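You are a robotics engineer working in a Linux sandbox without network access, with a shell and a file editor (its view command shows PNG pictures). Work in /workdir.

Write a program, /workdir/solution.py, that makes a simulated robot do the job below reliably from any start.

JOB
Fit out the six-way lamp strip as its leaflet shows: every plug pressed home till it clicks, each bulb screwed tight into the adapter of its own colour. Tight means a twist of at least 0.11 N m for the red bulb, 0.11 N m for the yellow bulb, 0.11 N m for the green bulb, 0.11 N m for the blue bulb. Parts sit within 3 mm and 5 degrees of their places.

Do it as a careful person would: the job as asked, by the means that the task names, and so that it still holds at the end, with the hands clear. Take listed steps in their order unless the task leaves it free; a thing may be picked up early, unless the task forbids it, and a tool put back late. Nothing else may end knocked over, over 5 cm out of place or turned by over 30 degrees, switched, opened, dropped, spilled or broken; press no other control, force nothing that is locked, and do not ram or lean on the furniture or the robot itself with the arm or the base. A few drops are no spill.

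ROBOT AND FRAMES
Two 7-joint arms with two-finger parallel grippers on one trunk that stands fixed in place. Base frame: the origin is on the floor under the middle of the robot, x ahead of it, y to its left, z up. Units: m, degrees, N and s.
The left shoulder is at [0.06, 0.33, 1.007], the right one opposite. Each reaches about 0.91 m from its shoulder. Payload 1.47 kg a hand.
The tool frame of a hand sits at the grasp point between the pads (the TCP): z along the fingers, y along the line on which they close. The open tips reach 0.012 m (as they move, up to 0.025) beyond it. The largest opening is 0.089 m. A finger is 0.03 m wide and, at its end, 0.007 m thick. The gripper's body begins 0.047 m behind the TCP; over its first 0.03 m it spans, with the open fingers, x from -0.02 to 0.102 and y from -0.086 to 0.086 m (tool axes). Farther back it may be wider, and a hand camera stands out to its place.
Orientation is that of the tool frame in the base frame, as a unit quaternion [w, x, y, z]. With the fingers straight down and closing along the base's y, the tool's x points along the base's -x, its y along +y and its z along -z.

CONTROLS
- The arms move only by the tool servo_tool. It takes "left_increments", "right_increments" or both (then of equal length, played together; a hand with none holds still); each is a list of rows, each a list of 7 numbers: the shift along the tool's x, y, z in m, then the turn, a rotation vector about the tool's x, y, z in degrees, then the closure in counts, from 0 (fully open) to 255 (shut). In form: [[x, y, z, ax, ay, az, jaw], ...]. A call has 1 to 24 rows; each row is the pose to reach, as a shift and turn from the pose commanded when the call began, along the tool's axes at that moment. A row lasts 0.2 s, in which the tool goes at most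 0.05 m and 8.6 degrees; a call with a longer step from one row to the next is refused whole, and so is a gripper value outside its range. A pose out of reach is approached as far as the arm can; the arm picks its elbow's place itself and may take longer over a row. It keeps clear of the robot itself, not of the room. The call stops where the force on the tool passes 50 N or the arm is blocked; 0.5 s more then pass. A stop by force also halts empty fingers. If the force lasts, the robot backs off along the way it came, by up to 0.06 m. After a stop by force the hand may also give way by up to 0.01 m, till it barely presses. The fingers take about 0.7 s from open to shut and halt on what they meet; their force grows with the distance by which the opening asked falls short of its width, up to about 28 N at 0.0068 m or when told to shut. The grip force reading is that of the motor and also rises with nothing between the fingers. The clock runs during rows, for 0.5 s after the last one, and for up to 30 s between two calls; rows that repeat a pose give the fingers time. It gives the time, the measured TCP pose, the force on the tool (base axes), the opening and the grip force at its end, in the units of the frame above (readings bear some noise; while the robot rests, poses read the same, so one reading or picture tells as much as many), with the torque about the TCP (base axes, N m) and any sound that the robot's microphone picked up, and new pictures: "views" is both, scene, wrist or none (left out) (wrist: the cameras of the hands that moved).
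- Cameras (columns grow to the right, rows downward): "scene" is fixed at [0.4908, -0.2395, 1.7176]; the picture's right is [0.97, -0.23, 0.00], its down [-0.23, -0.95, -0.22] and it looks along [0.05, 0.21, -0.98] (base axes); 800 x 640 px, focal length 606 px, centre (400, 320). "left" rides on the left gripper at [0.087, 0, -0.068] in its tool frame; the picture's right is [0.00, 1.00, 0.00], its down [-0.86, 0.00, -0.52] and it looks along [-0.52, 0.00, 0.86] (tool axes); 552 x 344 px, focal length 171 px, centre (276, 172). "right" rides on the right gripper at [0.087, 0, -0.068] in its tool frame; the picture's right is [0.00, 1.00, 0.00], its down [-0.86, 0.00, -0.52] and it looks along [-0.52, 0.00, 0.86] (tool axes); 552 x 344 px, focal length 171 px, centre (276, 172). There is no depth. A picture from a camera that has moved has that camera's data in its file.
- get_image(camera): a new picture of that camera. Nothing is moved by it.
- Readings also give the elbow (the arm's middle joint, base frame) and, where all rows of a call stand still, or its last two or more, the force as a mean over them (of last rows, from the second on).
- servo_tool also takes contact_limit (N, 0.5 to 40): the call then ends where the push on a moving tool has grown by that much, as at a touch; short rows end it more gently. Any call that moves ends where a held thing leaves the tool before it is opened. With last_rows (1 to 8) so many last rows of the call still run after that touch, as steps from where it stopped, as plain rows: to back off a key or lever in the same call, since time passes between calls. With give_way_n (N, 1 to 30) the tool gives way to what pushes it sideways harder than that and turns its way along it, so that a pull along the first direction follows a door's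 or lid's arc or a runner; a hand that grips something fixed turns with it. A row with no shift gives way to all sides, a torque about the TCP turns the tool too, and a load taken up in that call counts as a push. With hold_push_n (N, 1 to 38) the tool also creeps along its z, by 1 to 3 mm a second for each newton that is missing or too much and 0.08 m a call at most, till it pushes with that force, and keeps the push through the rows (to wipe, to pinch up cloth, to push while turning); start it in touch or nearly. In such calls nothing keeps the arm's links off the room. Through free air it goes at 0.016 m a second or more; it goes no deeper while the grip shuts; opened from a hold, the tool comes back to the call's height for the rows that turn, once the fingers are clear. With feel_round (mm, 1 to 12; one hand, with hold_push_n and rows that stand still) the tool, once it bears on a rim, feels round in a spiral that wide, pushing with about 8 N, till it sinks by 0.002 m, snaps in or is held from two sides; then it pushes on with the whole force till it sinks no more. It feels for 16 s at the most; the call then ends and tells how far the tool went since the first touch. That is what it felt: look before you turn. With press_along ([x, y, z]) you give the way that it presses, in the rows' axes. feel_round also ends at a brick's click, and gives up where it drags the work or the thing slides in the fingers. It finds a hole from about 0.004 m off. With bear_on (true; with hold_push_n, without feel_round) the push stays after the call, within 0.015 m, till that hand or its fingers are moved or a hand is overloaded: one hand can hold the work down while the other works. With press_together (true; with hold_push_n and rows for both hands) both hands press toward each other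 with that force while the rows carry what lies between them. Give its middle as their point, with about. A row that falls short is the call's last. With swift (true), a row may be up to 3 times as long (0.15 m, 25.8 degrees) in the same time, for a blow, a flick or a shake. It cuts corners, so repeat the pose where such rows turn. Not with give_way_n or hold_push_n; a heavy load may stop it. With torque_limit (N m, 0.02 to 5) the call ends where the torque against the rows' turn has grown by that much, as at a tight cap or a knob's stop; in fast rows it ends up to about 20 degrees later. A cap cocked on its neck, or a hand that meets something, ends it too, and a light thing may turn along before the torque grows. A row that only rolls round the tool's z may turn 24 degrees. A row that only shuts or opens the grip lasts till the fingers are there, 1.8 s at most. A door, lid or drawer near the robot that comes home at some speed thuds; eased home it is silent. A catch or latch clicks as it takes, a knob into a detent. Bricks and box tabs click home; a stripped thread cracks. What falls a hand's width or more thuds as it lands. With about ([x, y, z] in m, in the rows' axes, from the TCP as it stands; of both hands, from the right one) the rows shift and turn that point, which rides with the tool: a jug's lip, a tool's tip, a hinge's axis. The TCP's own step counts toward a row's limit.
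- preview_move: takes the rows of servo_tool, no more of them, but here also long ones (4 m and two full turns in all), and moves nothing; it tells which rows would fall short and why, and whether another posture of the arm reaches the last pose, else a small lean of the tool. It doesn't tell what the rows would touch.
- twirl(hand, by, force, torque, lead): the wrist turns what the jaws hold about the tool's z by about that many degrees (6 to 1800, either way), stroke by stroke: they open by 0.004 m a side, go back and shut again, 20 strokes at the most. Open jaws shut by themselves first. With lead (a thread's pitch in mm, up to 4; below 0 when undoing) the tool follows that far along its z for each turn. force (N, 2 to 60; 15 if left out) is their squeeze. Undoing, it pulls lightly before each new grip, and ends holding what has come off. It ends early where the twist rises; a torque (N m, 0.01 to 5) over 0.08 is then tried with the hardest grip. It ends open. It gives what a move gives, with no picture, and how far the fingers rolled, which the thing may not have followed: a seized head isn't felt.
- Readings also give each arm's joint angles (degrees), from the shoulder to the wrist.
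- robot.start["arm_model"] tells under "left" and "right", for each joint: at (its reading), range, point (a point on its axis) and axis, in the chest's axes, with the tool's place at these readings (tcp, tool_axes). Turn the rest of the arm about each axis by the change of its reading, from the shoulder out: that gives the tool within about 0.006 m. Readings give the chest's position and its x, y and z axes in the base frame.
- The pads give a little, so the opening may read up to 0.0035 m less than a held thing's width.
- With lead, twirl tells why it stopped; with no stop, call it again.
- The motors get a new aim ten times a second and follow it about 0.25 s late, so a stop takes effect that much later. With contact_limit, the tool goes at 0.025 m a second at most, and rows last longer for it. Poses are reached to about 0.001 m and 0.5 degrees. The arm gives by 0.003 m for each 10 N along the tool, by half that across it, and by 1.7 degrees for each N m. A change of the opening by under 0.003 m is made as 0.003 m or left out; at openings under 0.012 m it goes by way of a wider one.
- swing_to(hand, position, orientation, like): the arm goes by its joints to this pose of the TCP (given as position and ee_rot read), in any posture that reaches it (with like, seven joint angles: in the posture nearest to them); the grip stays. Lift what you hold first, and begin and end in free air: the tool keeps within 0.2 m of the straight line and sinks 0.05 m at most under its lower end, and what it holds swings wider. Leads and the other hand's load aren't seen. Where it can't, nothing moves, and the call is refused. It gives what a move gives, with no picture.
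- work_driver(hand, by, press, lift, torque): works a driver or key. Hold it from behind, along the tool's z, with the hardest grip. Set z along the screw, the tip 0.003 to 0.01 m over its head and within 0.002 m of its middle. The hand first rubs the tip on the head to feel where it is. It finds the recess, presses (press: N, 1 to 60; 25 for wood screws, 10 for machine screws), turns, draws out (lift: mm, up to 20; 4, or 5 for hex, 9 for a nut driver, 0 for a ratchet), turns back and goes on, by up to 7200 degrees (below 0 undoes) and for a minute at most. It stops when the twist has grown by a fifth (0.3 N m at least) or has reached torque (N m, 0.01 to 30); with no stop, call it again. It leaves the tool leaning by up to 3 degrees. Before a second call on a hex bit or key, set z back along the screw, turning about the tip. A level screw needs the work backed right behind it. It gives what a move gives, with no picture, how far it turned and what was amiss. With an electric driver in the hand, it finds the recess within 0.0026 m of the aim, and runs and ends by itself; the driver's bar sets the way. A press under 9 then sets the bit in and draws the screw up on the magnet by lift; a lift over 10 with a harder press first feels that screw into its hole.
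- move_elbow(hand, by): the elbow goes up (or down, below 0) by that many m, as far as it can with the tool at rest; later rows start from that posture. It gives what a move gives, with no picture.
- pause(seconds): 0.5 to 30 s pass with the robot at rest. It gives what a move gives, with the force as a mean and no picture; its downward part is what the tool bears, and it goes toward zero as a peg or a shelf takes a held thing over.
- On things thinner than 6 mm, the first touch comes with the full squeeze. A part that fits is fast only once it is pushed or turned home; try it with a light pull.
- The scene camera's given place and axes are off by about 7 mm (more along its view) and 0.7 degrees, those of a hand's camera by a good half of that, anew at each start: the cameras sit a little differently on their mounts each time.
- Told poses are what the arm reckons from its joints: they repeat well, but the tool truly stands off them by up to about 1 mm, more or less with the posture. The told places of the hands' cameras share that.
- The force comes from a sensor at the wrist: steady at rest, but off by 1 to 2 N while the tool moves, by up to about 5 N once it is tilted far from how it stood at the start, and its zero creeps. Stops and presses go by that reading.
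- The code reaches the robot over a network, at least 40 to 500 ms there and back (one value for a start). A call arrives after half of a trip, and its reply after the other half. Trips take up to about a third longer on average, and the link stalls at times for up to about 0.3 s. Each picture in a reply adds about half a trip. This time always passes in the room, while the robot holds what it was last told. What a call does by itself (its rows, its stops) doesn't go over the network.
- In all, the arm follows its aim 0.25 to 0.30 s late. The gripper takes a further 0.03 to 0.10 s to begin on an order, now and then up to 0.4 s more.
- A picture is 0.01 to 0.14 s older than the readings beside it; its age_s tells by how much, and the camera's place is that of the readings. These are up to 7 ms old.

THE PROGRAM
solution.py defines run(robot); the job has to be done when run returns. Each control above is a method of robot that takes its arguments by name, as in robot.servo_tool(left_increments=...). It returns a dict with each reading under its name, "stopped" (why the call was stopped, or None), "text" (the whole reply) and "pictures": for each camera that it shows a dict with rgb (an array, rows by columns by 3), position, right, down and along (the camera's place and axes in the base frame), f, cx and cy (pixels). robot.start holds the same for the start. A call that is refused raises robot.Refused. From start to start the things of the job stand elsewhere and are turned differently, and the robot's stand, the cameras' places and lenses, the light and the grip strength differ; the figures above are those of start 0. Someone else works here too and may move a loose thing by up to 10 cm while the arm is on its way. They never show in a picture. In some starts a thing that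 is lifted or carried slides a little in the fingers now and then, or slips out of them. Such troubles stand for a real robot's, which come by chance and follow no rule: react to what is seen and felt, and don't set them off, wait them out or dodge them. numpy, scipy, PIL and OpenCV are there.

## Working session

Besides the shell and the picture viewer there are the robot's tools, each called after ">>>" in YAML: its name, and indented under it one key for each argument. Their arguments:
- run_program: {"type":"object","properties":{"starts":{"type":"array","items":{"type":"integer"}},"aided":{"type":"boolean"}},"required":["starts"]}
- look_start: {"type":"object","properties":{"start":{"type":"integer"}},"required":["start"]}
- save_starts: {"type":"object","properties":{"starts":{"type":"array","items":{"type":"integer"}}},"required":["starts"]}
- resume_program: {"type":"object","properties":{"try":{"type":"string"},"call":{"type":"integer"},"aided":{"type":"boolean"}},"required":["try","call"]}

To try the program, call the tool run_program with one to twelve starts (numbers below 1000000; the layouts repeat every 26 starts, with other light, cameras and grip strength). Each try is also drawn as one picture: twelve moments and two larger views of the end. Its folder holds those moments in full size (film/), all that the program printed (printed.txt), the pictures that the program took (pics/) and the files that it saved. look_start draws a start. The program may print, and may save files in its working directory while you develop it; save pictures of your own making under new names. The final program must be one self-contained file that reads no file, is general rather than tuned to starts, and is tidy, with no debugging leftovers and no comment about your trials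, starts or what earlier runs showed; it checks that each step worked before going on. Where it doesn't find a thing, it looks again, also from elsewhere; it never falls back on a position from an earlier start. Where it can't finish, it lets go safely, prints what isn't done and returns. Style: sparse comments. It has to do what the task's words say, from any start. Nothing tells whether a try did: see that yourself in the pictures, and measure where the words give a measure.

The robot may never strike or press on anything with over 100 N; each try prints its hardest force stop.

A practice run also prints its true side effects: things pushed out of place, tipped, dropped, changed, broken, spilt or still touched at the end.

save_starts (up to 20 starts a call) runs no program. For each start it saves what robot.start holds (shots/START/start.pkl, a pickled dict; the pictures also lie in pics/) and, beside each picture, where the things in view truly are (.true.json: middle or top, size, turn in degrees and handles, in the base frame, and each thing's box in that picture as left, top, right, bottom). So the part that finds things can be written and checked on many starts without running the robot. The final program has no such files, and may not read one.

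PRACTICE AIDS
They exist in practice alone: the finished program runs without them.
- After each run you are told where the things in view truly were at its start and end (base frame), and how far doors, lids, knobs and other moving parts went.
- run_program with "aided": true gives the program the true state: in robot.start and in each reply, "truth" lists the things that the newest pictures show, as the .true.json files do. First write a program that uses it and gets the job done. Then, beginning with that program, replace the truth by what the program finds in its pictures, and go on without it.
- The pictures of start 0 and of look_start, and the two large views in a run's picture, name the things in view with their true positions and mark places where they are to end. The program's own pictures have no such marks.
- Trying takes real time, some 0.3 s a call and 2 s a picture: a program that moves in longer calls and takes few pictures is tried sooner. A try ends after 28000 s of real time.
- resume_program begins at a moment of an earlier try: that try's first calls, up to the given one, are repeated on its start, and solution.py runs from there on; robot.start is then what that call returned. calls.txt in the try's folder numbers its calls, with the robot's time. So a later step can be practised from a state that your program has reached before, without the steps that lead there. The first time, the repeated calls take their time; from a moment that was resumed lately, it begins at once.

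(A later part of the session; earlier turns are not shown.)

```bash
cd /workdir && cat src/a_geom.py src/b_solids.py
```

```text
"""Fit out the six-way lamp strip: night lights, adapters, then the bulbs, in the leaflet's order."""
from contextlib import suppress
from functools import lru_cache
from itertools import product

import cv2
import numpy as np
from scipy.ndimage import map_coordinates
from scipy.spatial.transform import Rotation

MM = 1e-3
EX, EY, EZ = np.eye(3)

# The kit's measures. Rack and strip frames: origin mid top face, x along, y toward the leaflet.
RACK_HALF, RACK_HEIGHT = np.array([204, 67.5]) * MM, 25 * MM
HOLES = np.array([[x, y, 0] for y in (-40, 40) for x in (-86, 86)]) * MM
SLOTS = np.array([[x, y, 0] for y in (-40, 40) for x in (-172, 0, 172)]) * MM
HOLE_RADIUS, SLOT_HALF = 13.55 * MM, np.array([12, 2.6]) * MM
STRIP_HALF, STRIP_HEIGHT = np.array([196, 27]) * MM, 50 * MM
SOCKETS = np.array([[64 * (i - 2.5), 0, 0] for i in range(6)]) * MM
SOCKET_RADIUS, SOCKET_DEPTH, SOCKET_TURN = 19.2 * MM, 17 * MM, 45.0
PIN_SPREAD, PIN_LENGTH, PIN_HOLE_RADIUS = 9.5 * MM, 19 * MM, 2.45 * MM
BULB_SINK, BULB_SEAT = 23 * MM, 39 * MM
FULL_GAP = 88.8 * MM


def unit(v):
    v = np.asarray(v, float)
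    return v / np.maximum(np.linalg.norm(v, axis=-1, keepdims=True), 1e-12)


def dot(a, b):
    return (a * b).sum(-1)


def grid(*ticks):
    return np.stack(np.meshgrid(*ticks), -1).reshape(-1, len(ticks))


def turn(axis, degrees):
    return Rotation.from_rotvec(np.radians(degrees) * unit(axis)).as_matrix()


def spin(vector):
    return Rotation.from_rotvec(vector).as_matrix()


def heading(degrees):
    a = np.radians(degrees)
    return np.stack([np.cos(a), np.sin(a), 0 * a], -1)


def bearing(v):
    return np.degrees(np.arctan2(v[1], v[0]))


def wrap(degrees, period=360):
    return (degrees + period / 2) % period - period / 2


def angle_between(a, b):
    return np.degrees(np.arccos(np.clip(dot(unit(a), unit(b)), -1, 1)))


class Pose:
    def __init__(self, p, R=np.eye(3)):
        self.p, self.R = np.array(p, float), np.array(R, float)

    def __matmul__(self, other):
        return Pose(self.at(other.p), self.R @ other.R)

    def at(self, points):
        return np.asarray(points) @ self.R.T + self.p

    def local(self, points):
        return (np.asarray(points) - self.p) @ self.R

    def inverse(self):
        return Pose(-self.p @ self.R, self.R.T)

    def shifted(self, by):
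        return Pose(self.p + by, self.R)

    def nudged(self, x):
        return self @ Pose(x[:3], spin(x[3:6]))

    @property
    def z(self):
        return self.R[:, 2]


def level(x, y, z, yaw):
    return Pose([x, y, z], turn(EZ, yaw))


def about(centre, axis, degrees):
    R = turn(axis, degrees)
    return Pose(centre - R @ centre, R)


def along(p, axis, side=EX):
    """The pose at p whose z is the axis and whose x is nearest to side."""
    z = unit(axis)
    if abs(unit(side) @ z) > 0.99:
        side = np.cross(z, EY if abs(z[1]) < 0.7 else EX)
    x = unit(side - (side @ z) * z)
    return Pose(p, np.c_[x, np.cross(z, x), z])
# ---------------------------------------------------------------- solids

class Box:
    def __init__(self, frame, low, high):
        low, high = np.minimum(low, high), np.maximum(low, high)
        self.pose, self.half = frame @ Pose((low + high) / 2), (high - low) / 2
        self.centre, self.size = self.pose.p, np.linalg.norm(self.half)
        self.extent = np.abs(self.pose.R) @ self.half

    def distance(self, points):
        d = np.abs(self.pose.local(points)) - self.half
        return np.linalg.norm(np.maximum(d, 0), axis=-1) + np.minimum(d.max(-1), 0)

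    def skin(self, step):
        points = grid(*(np.linspace(-1, 1, int(np.ceil(2 * h / step)) + 1) for h in self.half))
        return self.pose.at(points[np.abs(points).max(1) == 1] * self.half)


def arc(h, half_height, radius, first, last, steps, paint):
    return [(h + half_height * np.sin(a), radius * np.cos(a), paint)
            for a in np.radians(np.linspace(first, last, steps))]


class Shape:
    """A turned body. Its profile lists (height, radius, paint of the face that follows), in mm."""

    def __init__(self, profile, waist, holds, radius, pins):
        self.corners = np.array([c[:2] for c in profile]) * MM
        self.paints = [c[2] for c in profile[:-1]]
        self.holds, self.radius, self.pins = np.array(holds) * MM, radius * MM, pins
        self.grip, self.waist = self.holds[0], np.array(waist) * MM
        self.top = self.corners[:, 0].max()
        self.foot = -PIN_LENGTH if pins else 0.0
        rings = []
        for i, (a, b) in enumerate(zip(self.corners, self.corners[1:])):
            dh, dr = unit(b - a)
            for t in np.linspace(0, 1, 1 + int(np.ceil(np.linalg.norm(b - a) / (3 * MM)))):
                rings.append([*(a + t * (b - a)), -dr, dh, i])
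        h, r, nh, nr, face = np.array(rings).T
        self.face = face.astype(int)
        self.ring_paint = np.array(self.paints)[self.face]
        self.out = heading(np.arange(48) * 7.5)
        self.points = r[:, None, None] * self.out + h[:, None, None] * EZ
        self.normals = nr[:, None, None] * self.out + nh[:, None, None] * EZ
        self.table = self._distance_table()

    def _distance_table(self):
        h, r = np.mgrid[-60:140:0.5, 0:80:0.5] * MM
        spot = np.stack([h, r], -1)
        pieces = list(zip(self.corners, self.corners[1:]))
        table, crossings = np.full(h.shape, np.inf), np.zeros(h.shape, int)
        for a, b in pieces:
            t = np.clip((spot - a) @ (b - a) / ((b - a) @ (b - a)), 0, 1)
            table = np.minimum(table, np.linalg.norm(spot - a - t[..., None] * (b - a), axis=-1))
            if a[0] != b[0]:
                wall = a[1] + (h - a[0]) * (b[1] - a[1]) / (b[0] - a[0])
                crossings += ((a[0] > h) != (b[0] > h)) & (wall > r)
        return np.where(crossings % 2, -table, table)

    def distance(self, points):
        h, r = points[..., 2] / MM, np.hypot(points[..., 0], points[..., 1]) / MM
        i, j = np.clip(h, -60, 139), np.minimum(r, 79)
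        return self.table[np.rint(2 * i + 120).astype(int), np.rint(2 * j).astype(int)] + np.hypot(h - i, r - j) * MM

    def outline(self, eye):
        """Edges seen from eye (own frame): points, normals of their planes of sight, paints within."""
        P, N, paint = self.points, self.normals, np.repeat(self.ring_paint[:, None], 48, 1)
        facing = dot(N, unit(eye - P))
        found = []
        for shift in ((0, -1), (-1, 0)):
            P2, N2, facing2, paint2 = (np.roll(a, shift, (0, 1)) for a in (P, N, facing, paint))
            rim = (facing * facing2 < 0) & (np.hypot(P[..., 0], P[..., 1]) > 3 * MM)
            if shift[0]:
                joint = (np.diff(self.face, append=self.face[-1]) > 0)[:, None]
                rim &= joint
                seam = joint & (paint != paint2) & (facing > 0.1) & (facing2 > 0.1)
                seam &= (paint == "colour") | (paint2 == "colour")
                tangent = np.broadcast_to(np.cross(EZ, self.out), P.shape)[seam]
                away = np.where(paint[seam] == "colour", 1, -1)[:, None]
                found.append((P[seam], away * unit(np.cross(eye - P[seam], tangent)),
                              np.full(seam.sum(), "colour")))
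            t = (facing[rim] / (facing[rim] - facing2[rim]))[:, None]
            found.append((P[rim] + t * (P2[rim] - P[rim]), unit(N[rim] + t * (N2[rim] - N[rim])),
                          np.where(facing[rim] > 0, paint[rim], paint2[rim])))
        points, normals, paints = (np.concatenate(a) for a in zip(*found))
        keep = np.unique(np.rint(points / (2.5 * MM)), axis=0, return_index=True)[1]
        return points[keep], normals[keep], paints[keep]


SHAPES = {
    "night light": Shape([(0, 0, "pale"), (0, 18, "pale"), (19, 18, "pale"), (19, 23.1, "pale")]
                         + [(h, r, "colour") for h, r in ((39, 23.1), (43, 22.5), (46.2, 21), (48.9, 18.5),
                                                          (51.1, 15.2), (52.7, 11), (53.7, 6.1), (54, 0))],
                         waist=(20, 40), holds=(30, 35), radius=23.5, pins=True),
    "adapter": Shape([(0, 0, "dark"), (0, 18, "dark"), (20, 18, "colour"), (20, 20.5, "colour"),
                      (62, 20.5, "colour"), (62, 14.5, "bore"), (40, 14.5, "bore"), (40, 0, "bore")],
                     waist=(20, 62), holds=(42, 50), radius=20.5, pins=True),
    "bulb": Shape([(0, 0, "bore"), (0, 6, "bore"), (4.8, 12.3, "pale"), (23, 12.8, "colour"), (36.5, 15.2, "colour")]
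                  + arc(53.5, 22.2, 22.2, -42, 90, 13, "colour"), waist=(52, 55), holds=(53.5,), radius=22.5, pins=False),
}


class Part:
    """A part of the kit. Its pose has z from foot to top and, for a plug, x from pin to pin."""

    def __init__(self, kind, colour, pose=None):
        self.kind, self.colour, self.shape, self.pose = kind, colour, SHAPES[kind], pose
        self.name = kind if kind == "night light" else f"{colour} {kind}"
        self.size, self.extent = 0.06, np.full(3, 0.052)
        self.score, self.tries = 0.0, 0

    def moved(self, pose):
        return Part(self.kind, self.colour, pose)

    @property
    def centre(self):
        return self.pose.at(self.shape.grip * EZ)

    @property
    def upright(self):
        return self.pose.z[2] > 0.9

    def distance(self, points):
        return self.shape.distance(self.pose.local(points))

    def pin_boxes(self):
        return [Box(self.pose, np.array([-0.0105, -0.0105, -PIN_LENGTH]), np.array([0.0105, 0.0105, 0]))] * self.shape.pins


def tip_reach(gap):
    return 0.012 - 0.042 + np.sqrt(0.055 ** 2 - (0.0355 - (0.0888 - gap) / 2) ** 2)


def gripper_boxes(tool, gap, with_camera=True):
    g, tip = gap / 2 / MM, tip_reach(gap) / MM
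    spans = [((-26, -54, -90), (26, 54, -45)), ((-36, -52, -155), (36, 52, -90)),
             ((-59, -26, -121), (-33, 26, -81)), ((-38, -57, -186), (38, 38, -155))]
    spans += [((36, -6, -130), (72, 6, -92)), ((70, -15, -100), (105, 15, -48))] * with_camera
    fingers = [((-15.5, g, tip - 45), (15.5, g + 8, tip)), ((-9, g + 8, tip - 45), (9, g + 15.5, tip - 12)),
               ((-11, g, tip - 58), (11, g + 21, tip - 38)), ((-11, g - 8, tip - 68), (11, g + 35, tip - 52)),
               ((-7, 40, -80), (7, 60 + 0.6 * g, tip - 64))]
    spans += [(np.multiply(a, [1, s, 1]), np.multiply(b, [1, s, 1])) for s in (-1, 1) for a, b in fingers]
    return [Box(tool, np.multiply(a, MM), np.multiply(b, MM)) for a, b in spans]


def clearance(points, padding, solids, most):
    """For each row of padded points, the distance to the nearest solid, up to most."""
    flat = points.reshape(-1, 3)
    x, y, z = np.ascontiguousarray(flat.T)
    reach = most + np.max(padding)
    distance, low, high = np.full(len(flat), reach), flat.min(0), flat.max(0)
    for solid in solids:
        a, b = solid.centre - solid.extent - reach, solid.centre + solid.extent + reach
        if (a < high).all() and (b > low).all():
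            near = np.flatnonzero((z < b[2]) & (x > a[0]) & (x < b[0]) & (y > a[1]) & (y < b[1]))
            distance[near] = np.minimum(distance[near], solid.distance(flat[near]))
    return np.minimum((distance.reshape(points.shape[:-1]) - padding).min(-1), most)


def shortfall(room, wanted):
    return np.maximum(1 - room / wanted, 0) ** 2


class Body:
    """Points on a gripper, and on what it holds, in the tool frame."""

    def __init__(self, gap, load=None, fine=False):
        boxes = gripper_boxes(Pose(np.zeros(3)), gap)
        tips = [box.centre[2] > -0.025 for box in boxes]
        skins = [box.skin(0.007 if tip and fine else 0.02) for box, tip in zip(boxes, tips)]
        pads = [0 if tip else 3 * MM for tip in tips]
        if load:
            skins += [load.pose.at(load.shape.points[::2, ::6].reshape(-1, 3)), *(p.skin(0.02) for p in load.pin_boxes())]
        self.points = np.concatenate(skins)
        self.padding = np.concatenate([np.full(len(s), pad) for s, pad in zip(skins, pads + [0, 0])])

    def room(self, p, R, solids, most):
        return clearance(self.points @ np.transpose(R, (0, 2, 1)) + np.asarray(p)[:, None], self.padding, solids, most)


@lru_cache
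def gripper(gap, fine=True):
    return Body(gap, fine=fine)


class Bench:
    """The fixed things, placed by the rack and the strip."""

    def __init__(self, rack, strip):
        self.rack, self.strip = rack, strip

    @property
    def table(self):
        return self.rack.p[2] - RACK_HEIGHT

    def fixtures(self):
        rack, strip = RACK_HALF, STRIP_HALF
        return [Box(self.rack, np.r_[-rack, -RACK_HEIGHT], np.r_[rack, 0]),
                Box(self.strip, np.r_[-strip, -STRIP_HEIGHT], np.r_[strip, 0])]

    def surroundings(self):
        """Table, the strip's board, the leaflets, the wall and the next kit, each with room to spare."""
        table = self.rack @ Pose(-RACK_HEIGHT * EZ)
        spans = [((-700, -500, -300), (900, 600, 0)), ((-226, 134, 0), (226, 226, 6.5)), ((-900, 410, 0), (900, 700, 900)),
                 ((297, -18, 0), (363, 192, 26)), ((317, 2, 0), (343, 87, 139)), ((300, 115, 0), (360, 175, 94)),
                 ((398, -75, 0), (900, 230, 60))]
        leaning = table @ Pose([0, 0.222, 0], turn(EX, -24))
        return ([Box(table, np.multiply(a, MM), np.multiply(b, MM)) for a, b in spans]
                + [Box(leaning, np.array([-0.25, 0, 0]), np.array([0.9, 0.15, 0.3]))])

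    def edges(self):
        """Rims of holes and sockets: points, tangents, the way from dark to bright, and on which fixture."""
        rims = []
        pins = [s + k * PIN_SPREAD * heading(SOCKET_TURN) - SOCKET_DEPTH * EZ for s in SOCKETS for k in (-1, 1)]
        for frame, which, centres, radius, count in ((self.rack, 0, HOLES, HOLE_RADIUS, 20),
                                                     (self.strip, 1, SOCKETS, SOCKET_RADIUS, 24),
                                                     (self.strip, 1, pins, PIN_HOLE_RADIUS, 6)):
            out = heading(np.arange(count) * 360 / count)
            rims += [(frame.at(c + radius * out), out @ frame.R.T, np.full(count, which)) for c in centres]
        out = np.array([EX, -EX] + 3 * [EY] + 3 * [-EY])
        spots = out * np.r_[SLOT_HALF, 0] + np.outer([0, 0, -8, 0, 8, -8, 0, 8], EX) * MM
        rims += [(self.rack.at(c + spots), out @ self.rack.R.T, np.zeros(8, int)) for c in SLOTS]
        points, out, which = (np.concatenate(a) for a in zip(*rims))
        return points, np.cross(EZ, out), out, which
```

```bash
cd /workdir && cat src/c_vision.py src/d_parts.py
```

```text
# ---------------------------------------------------------------- vision

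# Per colour: the mix of r, g, b that tells it, and the share of brightness from which it counts.
COLOURS = {"red": ((1, -0.8, -0.2), 0.34, 0.50), "yellow": ((0.5, 0.5, -1), 0.36, 0.48),
           "green": ((-0.6, 1, -0.4), 0.14, 0.27), "blue": ((-0.4, -0.6, 1), 0.24, 0.36),
           "lilac": ((1.5, -3, 1.5), 0.04, 0.09)}
DARK = np.full(3, -1 / 3)
MOUNT_SPREAD = np.array([0.003, 0.003, 0.005, 0.006, 0.006, 0.006])
ARM_SPREAD = np.array([0.0005] * 3 + [0.0012] * 3)
# Outline of a wide open finger as its hand's camera sees it: from, to, outward (tool frame, mm).
FINGER_EDGES = np.array([[(-12, 44.7, 10.9), (11, 44.7, 10.9), (0, -1, 1)],
                         [(-14.9, 44.7, -18), (-14.9, 44.7, 8), (-1, -1, 0)],
                         [(14.3, 47.5, 11.4), (14.3, 50, 11.4), (1, 0, 1)],
                         [(15.2, 51.8, 3), (15.2, 51.8, 10), (1, 1, 0)]])


def ramp(x, low, high):
    return np.clip((x - low) / (high - low), 0, 1)


class View:
    def __init__(self, picture, camera, mount=np.zeros(6), to_tool=None, gap=0.0):
        axes = np.c_[picture["right"], picture["down"], picture["along"]]
        self.told = Pose(picture["position"], Rotation.from_matrix(axes).as_matrix())
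        self.camera, self.tool, self.gap = camera, to_tool and self.told @ to_tool, gap
        self.screens = gripper_boxes(self.tool, gap, with_camera=False) if to_tool else []
        self.place(mount)
        self.f, self.middle = picture["f"], np.array([picture["cx"], picture["cy"]]) - 0.5
        rgb = cv2.GaussianBlur(np.asarray(picture["rgb"], np.float32), (0, 0), 0.6)
        high, low = rgb.max(2), rgb.min(2)
        grey = rgb[(high > 70) & (high < 245) & (high - low < 0.25 * high)]
        light = grey[np.argsort(grey[:, 1])[len(grey) * 3 // 5:]]
        self.rgb = rgb * (175 / np.median(light, 0) if len(grey) > 500 else 1)
        self.glare = ramp(low, 225, 245)
        self.masks = {}

    def place(self, mount, arm_error=np.zeros(6)):
        """Set the camera's true pose. drift takes poses as the arm reckons them to true ones."""
        self.pose = self.told.nudged(mount + arm_error)
        self.drift = self.pose @ self.told.nudged(mount).inverse()

    def project(self, points):
        c = self.pose.local(points)
        return self.middle + self.f * c[..., :2] / np.maximum(c[..., 2:], 1e-3)

    def cast(self, pixels, height):
        rays = np.insert((np.asarray(pixels) - self.middle) / self.f, 2, 1, -1) @ self.pose.R.T
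        return self.pose.p + rays * (height - self.pose.p[2]) / np.minimum(rays[..., 2:], -1e-3)

    def sample(self, image, pixels):
        flat = pixels.reshape(-1, 2).T[::-1]
        planes = image.reshape(*image.shape[:2], -1)
        values = [map_coordinates(planes[..., k], flat, order=1) for k in range(planes.shape[2])]
        return np.stack(values, -1).reshape(pixels.shape[:-1] + image.shape[2:])

    def mask(self, name):
        if name not in self.masks:
            r, g, b = cv2.GaussianBlur(self.rgb, (0, 0), 0.6).transpose(2, 0, 1)
            high, low = np.maximum(np.maximum(r, g), b), np.minimum(np.minimum(r, g), b)
            plain = 1 - ramp((high - low) / (high + 25), 0.14, 0.26)
            if name == "wood":
                m = ramp(np.minimum(r - g, g - b) / (high + 10), 0.05, 0.10) * (1 - self.mask("yellow"))
            elif name == "dark":
                m = plain * (1 - ramp(high, 75, 115))
            elif name == "pale":
                m = plain * ramp(high, 130, 200)
            else:
                lead = {"red": r - np.maximum(g, b), "yellow": np.minimum(r, g) - b, "green": g - np.maximum(r, b),
                        "blue": b - np.maximum(r, g), "lilac": np.minimum(r, b) - g}[name]
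                m = ramp(lead / (high + 10), *COLOURS[name][1:]) * ramp(high, 40, 65)
            self.masks[name] = m.astype(np.float32)
        return self.masks[name]

    def sees(self, points, solids=(), margin=3):
        pixels = self.project(points)
        seen = (pixels > margin).all(-1) & (pixels < 2 * self.middle - margin).all(-1)
        rays = unit(self.pose.p - points)
        for solid, slack in [(s, -0.7 * MM) for s in solids] + [(s, 1.5 * MM) for s in self.screens]:
            reach = dot(solid.centre - points, rays)
            miss = np.linalg.norm(points + np.maximum(reach, 0)[:, None] * rays - solid.centre, axis=1)
            near = np.flatnonzero(seen & (miss < solid.size))
            if len(near):
                limit = np.linalg.norm(self.pose.p - points[near], axis=1) - 0.035
                step = np.maximum(reach[near] - solid.size, 2 * MM)
                for _ in range(24):
                    d = solid.distance(points[near] + np.minimum(step, limit)[:, None] * rays[near])
                    seen[near[d < slack]] = False
                    step += np.maximum(d - slack, 1.5 * MM)
        return seen

    def edges(self, points, normals, cues, reach):
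        """Look across each expected edge. Gives pixels per metre of shift, the offset found, and whether found."""
        flat = (normals @ self.pose.R)[:, :2]
        length = np.linalg.norm(flat, axis=1, keepdims=True)
        gain = normals * self.f / (self.pose.local(points)[:, 2:] * length)
        steps = np.arange(-np.ceil(reach) - 1, np.ceil(reach) + 1.1, 0.5)
        colours = self.sample(self.rgb, self.project(points)[:, None] + steps[:, None] * (flat / length)[:, None])
        fall, steps = colours[:, :-3] - colours[:, 3:], steps[:-3] + 0.75
        strength = np.where(cues.any(1)[:, None], dot(fall, cues[:, None]), np.abs(fall).mean(2))
        a, b, c = strength[:, :-2], strength[:, 1:-1], strength[:, 2:]
        peaks = np.where((b >= a) & (b > c), b, 0)
        k = (peaks / (1 + (steps[1:-1] / reach) ** 2)).argmax(1)
        a, b, c, peak = (s[np.arange(len(k)), k] for s in (a, b, c, peaks))
        offset = steps[k + 1] + 0.25 * (a - c) / np.minimum(a - 2 * b + c, -1e-6)
        return gain, offset, peak > 9

    def plan(self, name, frame, half, step):
        """A mask as it would look from straight above, on the plane of a level frame."""
        x, y = np.meshgrid(*(np.arange(-h, h + step / 2, step) for h in half))
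        pixels = self.project(frame.at(np.stack([x, y, 0 * x], -1))).astype(np.float32)
        return cv2.remap(self.mask(name), pixels, None, cv2.INTER_LINEAR)


def twist_rows(points, gain, frame):
    """How offsets change as the points shift and turn with a frame, in its own axes."""
    return np.c_[gain @ frame.R, np.cross(points - frame.p, gain) @ frame.R]


def robust_solve(rows, offsets, prior_rows, prior_offsets, scale, noise=1.0):
    x = np.zeros(rows.shape[1])
    for k in range(6):
        weight = 1 / (1 + ((offsets - rows @ x) / (scale * max(1, 3 - k))) ** 2) / noise ** 2
        x = np.linalg.solve(rows.T @ (rows * weight[:, None]) + prior_rows.T @ prior_rows,
                            rows.T @ (weight * offsets) + prior_rows.T @ prior_offsets)
    return x


def bench_edges(view, bench, parts, reach):
    points, tangents, out, which = bench.edges()
    rays = view.pose.p - points
    normals = unit(np.cross(tangents, rays))
    normals *= np.sign(dot(normals, out))[:, None]
    depth = np.maximum(bench.strip.p[2] - points[:, 2], 0) * which
    at_rim = bench.strip.local(points + rays * (depth / rays[:, 2])[:, None])
    in_well = np.linalg.norm(at_rim[:, None] - SOCKETS, axis=2).min(1) < SOCKET_RADIUS - 1.5 * MM
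    seen = view.sees(points, parts, reach + 3) & (in_well | (depth < MM)) & (unit(rays)[:, 2] > 0.45)
    points, which = points[seen], which[seen]
    gain, offset, found = view.edges(points, normals[seen], np.tile(DARK, (len(points), 1)), reach)
    return points[found], gain[found], offset[found], which[found]


def finger_edges(view, reach):
    tool, t = view.drift @ view.tool, np.linspace(0, 1, 7)[:, None]
    first, last, out = (np.concatenate([e, e * [1, -1, 1]]) for e in FINGER_EDGES.transpose(1, 0, 2))
    points = tool.at((first[:, None] + t * (last - first)[:, None]).reshape(-1, 3) * MM)
    tangents, out = (np.repeat(v @ tool.R.T, len(t), 0) for v in (last - first, out))
    normals = unit(np.cross(tangents, view.pose.p - points))
    normals *= np.sign(dot(normals, out))[:, None]
    gain, offset, found = view.edges(points, normals, np.tile(DARK, (len(points), 1)), reach)
    return points[found], gain[found], offset[found]


def well_contrast(view, centres, radius):
    """For each row of centres, how much darker the picture is within the radius than just outside."""
    ring, light = heading(np.arange(12) * 30), view.rgb.mean(2)
    dim, bright = (view.sample(light, view.project(centres[:, :, None] + (radius + by) * ring)) for by in (-0.004, 0.004))
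    return np.clip(bright - dim, -40, 40).mean((1, 2))


def shift_bench(views, bench):
    """Slide a roughly known bench to where its holes and sockets show best."""
    across = np.arange(-0.06, 0.061, 0.004)
    shifts = grid(across, across, np.arange(-0.04, 0.041, 0.008))
    score = sum(well_contrast(view, shifts[:, None] + centres, radius) for view in views for centres, radius in
                ((bench.rack.at(HOLES), HOLE_RADIUS), (bench.strip.at(SOCKETS), SOCKET_RADIUS)))
    return Bench(*(frame.shifted(shifts[score.argmax()]) for frame in (bench.rack, bench.strip)))


def find_bench(view):
    """The rack as a wooden oblong and the strip as a row of wells beside it, or None."""
    step, best = 0.004, (0, None)
    blobs = cv2.morphologyEx((view.mask("wood") > 0.5).astype(np.uint8), cv2.MORPH_OPEN, np.ones((7, 7)))
    outlines = sorted(cv2.findContours(blobs, cv2.RETR_EXTERNAL, cv2.CHAIN_APPROX_SIMPLE)[0], key=cv2.contourArea)
    for outline in outlines[-2:]:
        rough = view.pose.p[2] - 1.0
        (x, y), (w, h), yaw = cv2.minAreaRect(view.cast(outline[:, 0], rough)[:, :2].astype(np.float32))
        spot, yaw = np.array([x, y, rough]), yaw + 90 * (h > w)
        for scale in 2 * RACK_HALF[0] / max(w, h) * np.arange(0.9, 1.25, 0.02):
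            for by in np.arange(-8, 8.1, 1):
                frame = level(*(view.pose.p + scale * (spot - view.pose.p)), yaw + by)
                wood = view.plan("wood", frame, RACK_HALF + 0.1, step) - 0.5
                stencil = np.pad(np.ones(np.rint(2 * RACK_HALF[::-1] / step).astype(int)), 4, constant_values=-1)
                _, score, _, at = cv2.minMaxLoc(cv2.matchTemplate(wood, stencil.astype(np.float32), cv2.TM_CCORR))
                if score > best[0]:
                    shift = (np.array(at) + (np.array(stencil.shape[::-1]) - 1) / 2) * step - RACK_HALF - 0.1
                    best = (score, frame @ Pose(np.r_[shift, 0]))
    if best[1] is None:
        return None
    rack, best = best[1], (0, None)
    shifts = grid(np.arange(-0.08, 0.08, 0.003), np.arange(0.12, 0.26, 0.003), [STRIP_HEIGHT - RACK_HEIGHT])
    for flip in (0, 180):
        frame = rack @ level(0, 0, 0, flip)
        for by in np.arange(-6, 6.1, 1.5):
            score = well_contrast(view, frame.at(shifts[:, None] + SOCKETS @ turn(EZ, by).T), SOCKET_RADIUS)
            if score.max() > best[0]:
                best = (score.max(), Bench(frame, frame @ level(*shifts[score.argmax()], by)))
    if best[0] < 22:
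        return None
    return fit_bench([view], best[1], {view.camera: np.zeros(6)}, reaches=(5, 4, 3, 2, 2), free="bench")[0]


def fit_bench(views, bench, mounts, parts=(), reaches=(9, 7, 5, 3, 2, 1.5, 1.5), free="bench, mounts, arm"):
    """Fit the bench, the cameras' mounting errors and the arm's error in each view to rims and fingers."""
    cameras = sorted({v.camera for v in views})
    held = np.full(6, 1e-6)
    spread = [np.full(8, 1.0 if "bench" in free else 1e-6)]
    spread += [MOUNT_SPREAD * (2 if c == "scene" else 1) if "mounts" in free else held for c in cameras]
    spread = np.concatenate(spread + [ARM_SPREAD if "arm" in free and v.tool else held for v in views])
    state = np.zeros(len(spread))
    state[8:8 + 6 * len(cameras)] = np.concatenate([mounts[c] for c in cameras])
    expected = state * (spread < 1e-5)
    frames = [bench.rack, bench.strip]
    for reach in reaches:
        rows, offsets = [], []
        for i, view in enumerate(views):
            mount, own = 8 + 6 * cameras.index(view.camera), 8 + 6 * (len(cameras) + i)
            view.place(state[mount:mount + 6], state[own:own + 6])
            points, gain, offset, which = bench_edges(view, Bench(*frames), parts, reach)
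            block = np.zeros((len(points), len(state)))
            for k, frame in enumerate(frames):
                block[:, 4 * k:4 * k + 4] = twist_rows(points, gain, frame)[:, [0, 1, 2, 5]] * (which == k)[:, None]
            block[:, mount:mount + 6] = block[:, own:own + 6] = -twist_rows(points, gain, view.pose)
            rows.append(block)
            offsets.append(offset)
            view.matches = int((np.abs(offset) < 0.7).sum())
            if view.gap > 0.088 and "mounts" in free:
                points, gain, offset = finger_edges(view, reach)
                rows.append(np.zeros((len(points), len(state))))
                rows[-1][:, mount:mount + 6] = -twist_rows(points, gain, view.pose)
                offsets.append(offset)
        same_table = np.zeros(len(state))
        same_table[[2, 6]] = -1, 1
        misfit = STRIP_HEIGHT - RACK_HEIGHT - (frames[1].p[2] - frames[0].p[2])
        x = robust_solve(np.vstack(rows), np.concatenate(offsets), np.vstack([np.diag(1 / spread), same_table / 3e-4]),
                         np.r_[(expected - state) / spread, misfit / 3e-4], max(0.4, reach / 4))
        frames = [f @ level(*x[4 * k:4 * k + 3], np.degrees(x[4 * k + 3])) for k, f in enumerate(frames)]
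        state[8:] += x[8:]
    return Bench(*frames), {**mounts, **{c: state[8 + 6 * k:14 + 6 * k] for k, c in enumerate(cameras)}}
def stencil(view, part):
    """The part as it would show: masks of its colour, its foot and a margin round the colour, and their corner."""
    shape = part.shape
    pixels = view.project(part.pose.at(shape.points[:, ::2]))
    scale = view.f / max(view.pose.local(part.centre)[2], 0.02)
    margin = int(np.ceil(0.004 * scale))
    corner = np.floor(pixels.min((0, 1))).astype(int) - margin - 1
    size = np.ceil(pixels.max((0, 1))).astype(int) + margin + 2 - corner
    if size.max() > 400:
        return None
    eye = part.pose.local(view.pose.p)
    canvas = np.zeros(size[::-1], np.uint8)
    faces = [i for i, paint in enumerate(shape.paints) if paint != "bore"]
    for i in sorted(faces, key=lambda i: -abs(shape.corners[i:i + 2, 0].mean() - eye[2])):
        hull = cv2.convexHull(np.rint(8 * (pixels[shape.face == i].reshape(-1, 2) - corner)).astype(np.int32))
        cv2.fillConvexPoly(canvas, hull, 1 if shape.paints[i] == "colour" else 2, shift=3)
    if part.kind == "adapter" and eye[2] > shape.top:
        mouth = pixels[shape.ring_paint == "bore"][0]
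        cv2.fillConvexPoly(canvas, np.rint(8 * (mouth - corner)).astype(np.int32), 3, shift=3)
    colour = canvas == 1
    disc = cv2.getStructuringElement(cv2.MORPH_ELLIPSE, (2 * margin + 1,) * 2)
    around = (cv2.dilate(colour.astype(np.uint8), disc) > 0) & ~colour
    if part.colour == "yellow":
        around &= canvas != 3
    return colour, canvas == 2, around, corner


def cutout(image, corner, size):
    return cv2.warpAffine(image, np.float32([[1, 0, -corner[0]], [0, 1, -corner[1]]]), tuple(map(int, size)),
                          flags=cv2.INTER_NEAREST)


def likeness(view, part, slide=0.0):
    """How well the picture shows the part (1 at best), and its pose after sliding it level by up to slide."""
    drawn = stencil(view, part)
    if drawn is None or drawn[0].sum() < 20:
        return -1.0, part.pose
    colour, foot, around, corner = drawn
    reach = int(round(slide * view.f / view.pose.local(part.centre)[2]))
    window = (corner - reach, np.array(colour.shape[::-1]) + 2 * reach)
    tint, body = (cutout(view.mask(name), *window) for name in (part.colour, part.shape.paints[2 * (part.kind == "bulb")]))
    share = {"night light": 0.4, "adapter": 0.25, "bulb": 0.0}[part.kind] * min(1, 3 * foot.sum() / colour.sum())
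    weights = (1 - share) * (1.5 * colour / colour.sum() - 0.8 * around / around.sum())
    score = cv2.matchTemplate(tint, weights.astype(np.float32), cv2.TM_CCORR) - 0.5 * (1 - share)
    if part.colour == "lilac":
        glare = np.minimum(cutout(view.glare, *window), 1 - tint)
        score += cv2.matchTemplate(glare, (0.6 * (1 - share) * colour / colour.sum()).astype(np.float32), cv2.TM_CCORR)
    if share:
        score += cv2.matchTemplate(body, (share * foot / foot.sum()).astype(np.float32), cv2.TM_CCORR)
    _, best, _, at = cv2.minMaxLoc(score)
    spot = view.cast(view.project(part.centre) + np.array(at) - reach, part.centre[2])
    return best, part.pose.shifted(spot - part.centre)


def part_edges(view, part, solids, reach):
    points, normals, paints = part.shape.outline(part.pose.local(view.pose.p))
    points, normals = part.pose.at(points), normals @ part.pose.R.T
    seen = view.sees(points, [part, *solids], reach + 2) & (paints != "bore")
    cues = np.where((paints == "colour")[:, None], COLOURS[part.colour][0], 0)
    gain, offset, found = view.edges(points[seen], normals[seen], cues[seen], reach)
    return points[seen], gain, offset, found, paints[seen]


def fit_part(views, part, spread, solids=(), reaches=(4, 3, 2, 1.5), axes=None):
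    """Fit a part to its edges. spread: how far it may shift and turn about its grip point, along axes."""
    start = pivot = Pose(part.centre, np.eye(3) if axes is None else axes)
    inside, spread = pivot.inverse() @ part.pose, np.array(spread, float)
    state = np.zeros(6)
    for reach in reaches:
        fitted = part.moved(pivot @ inside)
        points, gain, offset, found, paints = (
            np.concatenate(a) for a in zip(*(part_edges(v, fitted, solids, reach) for v in views)))
        if found.sum() < 12:
            break
        rows = twist_rows(points[found], gain[found], Pose(pivot.p, start.R))
        noise = np.where(paints[found] == "colour", 1.0, 1.6)
        state += robust_solve(rows, offset[found], np.diag(1 / spread), -state / spread, max(0.5, reach / 4), noise)
        pivot = start.nudged(state)
    fitted = part.moved(pivot @ inside)
    fitted.score = (found & (np.abs(offset) < 1)).sum() / max(len(found), 30)
    return fitted


def laid(part, centre, yaw):
    axis = unit(heading(yaw) + (0.21 * EZ if part.kind == "bulb" else 0))
    return part.moved(along(centre - part.shape.grip * axis, axis, np.cross(EZ, axis)))


def candidates(view, part, bench, solids, sites, near=None):
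    """Likely places of a part in a picture, best first: lying on table, rack or strip, or standing at a site."""
    shape, guesses, solids = part.shape, [], [*bench.fixtures(), *solids]

    def possible(spot):
        x, y, _ = bench.rack.local(spot)
        return (abs(x) < 0.42 and -0.16 < y < 0.27 and (near is None or np.linalg.norm((spot - near)[:2]) < 0.05)
                and min(s.distance(spot) for s in solids) > 0.006)

    depth = cv2.distanceTransform((view.mask(part.colour) > 0.5).astype(np.uint8), cv2.DIST_L2, 5)
    for _ in range(14):
        _, inner, _, pixel = cv2.minMaxLoc(depth)
        scale = view.f / max(view.pose.local(view.cast(pixel, bench.table + shape.radius))[2], 0.02)
        cv2.circle(depth, pixel, int(min(max(1.6 * inner, 0.028 * scale), 200)), 0, -1)
        if inner < 2 or inner / scale < (0.003 if part.colour == "lilac" else 0.011):
            continue
        for floor, holder in ((bench.table, None), (bench.rack.p[2], solids[0]), (bench.strip.p[2], solids[1])):
            spot = view.cast(pixel, floor + shape.radius)
            if (possible(spot) and (not holder or holder.distance(spot) < shape.radius + MM)
                    and view.sees(spot[None] + shape.radius * EZ, solids)[0]):
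                back = 0.015 if part.kind == "night light" else 0
                tries = [likeness(view, laid(part, spot - back * heading(yaw), yaw), 0.014) for yaw in range(0, 360, 15)]
                scores = np.array([t[0] for t in tries])
                peaks = (scores >= np.roll(scores, 1)) & (scores > np.roll(scores, -1))
                guesses += [tries[i] for i in np.flatnonzero(peaks & (scores > max(0.3, scores.max() - 0.2)))]
    guesses += [likeness(view, part.moved(site), 0.002) for site in sites if possible(site.at(shape.grip * EZ))]
    found = []
    for score, pose in sorted(guesses, key=lambda g: -g[0])[:8]:
        if score > 0.3:
            found.append(refine([view], part.moved(pose), solids))
    return sorted(found, key=lambda p: -p.score)


def refine(views, part, solids):
    """Fit a resting part to several pictures and judge how well they bear it out."""
    axis = EZ if part.upright else laid(part, part.centre, bearing(part.pose.z)).pose.z
    rested = part.moved(along(part.centre - part.shape.grip * axis, axis, part.pose.R[:, 0]))
    shift, yaw = ([0.004, 0.004, 0.001], 1e-4) if part.upright else ([0.02, 0.02, 0.002], 0.5)
    rested = fit_part(views, rested, [*shift, 0.012, 0.012, yaw], solids)
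    leaning = fit_part(views, part, [0.01, 0.01, 0.01, 0.2, 0.2, yaw], solids, (6, 4, 3, 2, 1.5)) if rested.score < 0.6 else rested
    part = leaning if leaning.score > rested.score + 0.15 else rested
    looks = [likeness(view, part)[0] for view in views if in_sight(view, part, solids) > 0.5]
    part.score = 0.65 * np.mean(looks or [0.3]) + 0.35 * part.score
    return part


def is_there(view, part, solids):
    return likeness(view, part)[0] > 0.3 or fit_part([view], part, [1e-4] * 6, solids, reaches=(1.5,)).score > 0.33


def fit_load(view, load):
    """A held part as the picture shows it, in the tool frame. It may have slid or swivelled between the pads."""
    tool = view.drift @ view.tool
    wobble = 0.03 if load.kind == "bulb" else 0.004

    def shifted(x, z, by):
        pose = about(load.centre, EY, by) @ load.pose
        return load.moved(tool @ pose.shifted(np.array([x, 0, z])))

    def judge(guess):
        return 0.5 * max(likeness(view, guess)[0], 0) - 5 * np.linalg.norm(tool.local(guess.centre) - load.centre)

    def fit(guess, swivel=0.08):
        found = fit_part([view], guess, [0.003, 0.0003, 0.003, wobble, swivel, wobble], (), (8, 6, 4, 3, 2, 1.5), tool.R)
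        found.rank = found.score + judge(found)
        return found

    best = fit(shifted(0, 0, 0), 0.02)
    if best.score < 0.55 or load.kind == "bulb":
        slides = [0] if best.score > 0.55 else np.arange(-0.024, 0.025, 0.006)
        pad = tool.at(grid([-0.012, 0, 0.012], [view.gap / 2], tip_reach(view.gap) - np.arange(0, 0.03, 0.006)))
        guesses = [shifted(*change) for change in grid(slides, slides, np.arange(-84, 85, 12))]
        guesses = sorted((g for g in guesses if g.distance(pad).min() < 0.002), key=judge)
        other = max(map(fit, [best, *guesses[-6:]]), key=lambda found: found.rank)
        best = other if other.rank > best.rank + (0.06 if load.kind == "bulb" else 0.15) else best
    best.pose = tool.inverse() @ best.pose
    return best


def in_sight(view, part, solids):
    """The share of the part's coloured side that nothing hides from the camera."""
    rings = part.shape.ring_paint == "colour"
    points, normals = (a[rings][:, ::4].reshape(-1, 3) for a in (part.shape.points, part.shape.normals))
    facing = dot(normals, part.pose.local(view.pose.p) - points) > 0
    return view.sees(part.pose.at(points[facing]), solids).sum() / max(facing.sum(), 1)


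def pin_turn(views, part, solids=()):
    """Turn a plug's pose so that its x runs from pin to pin; also gives how clearly the pins show."""
    turns = np.arange(0, 180, 3.0)
    heights = -np.linspace(0.15, 0.85, 6) * PIN_LENGTH
    spots = (PIN_SPREAD * np.array([1, -1])[:, None, None] * heading(turns)[:, None, None] + heights[:, None] * EZ)
    points = part.pose.at(spots.reshape(-1, 3))
    total, count = np.zeros(len(turns)), np.zeros(len(turns))
    for view in views:
        across = unit(np.cross(part.pose.z, view.pose.p - points))
        light = view.sample(view.rgb, view.project(points[:, None] + np.arange(-4, 4.1)[:, None] * MM * across[:, None]))
        light = light.min(2)
        core, left, right = light[:, 3:6].mean(1), light[:, :2].mean(1), light[:, 7:].mean(1)
        ridge = np.maximum(core - np.maximum(left, right), 0.5 * (np.minimum(left, right) - core))
        seen = view.sees(points, [part, *solids]).reshape(len(turns), -1)
        total += (np.tanh(np.maximum(ridge, 0) / 40).reshape(len(turns), -1) * seen).sum(1)
        count += seen.sum(1)
    score = total / (count + 4)
    best = score.argmax()
    near = np.abs(wrap(turns - turns[best], 180)) < 25
    weight = np.maximum(score - 0.75 * score[best], 0) * near + 1e-9 * near
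    angle = turns[best] + (weight @ wrap(turns - turns[best], 180)) / weight.sum()
    return part.pose @ level(0, 0, 0, angle), score[best] - score[~near].max()
```

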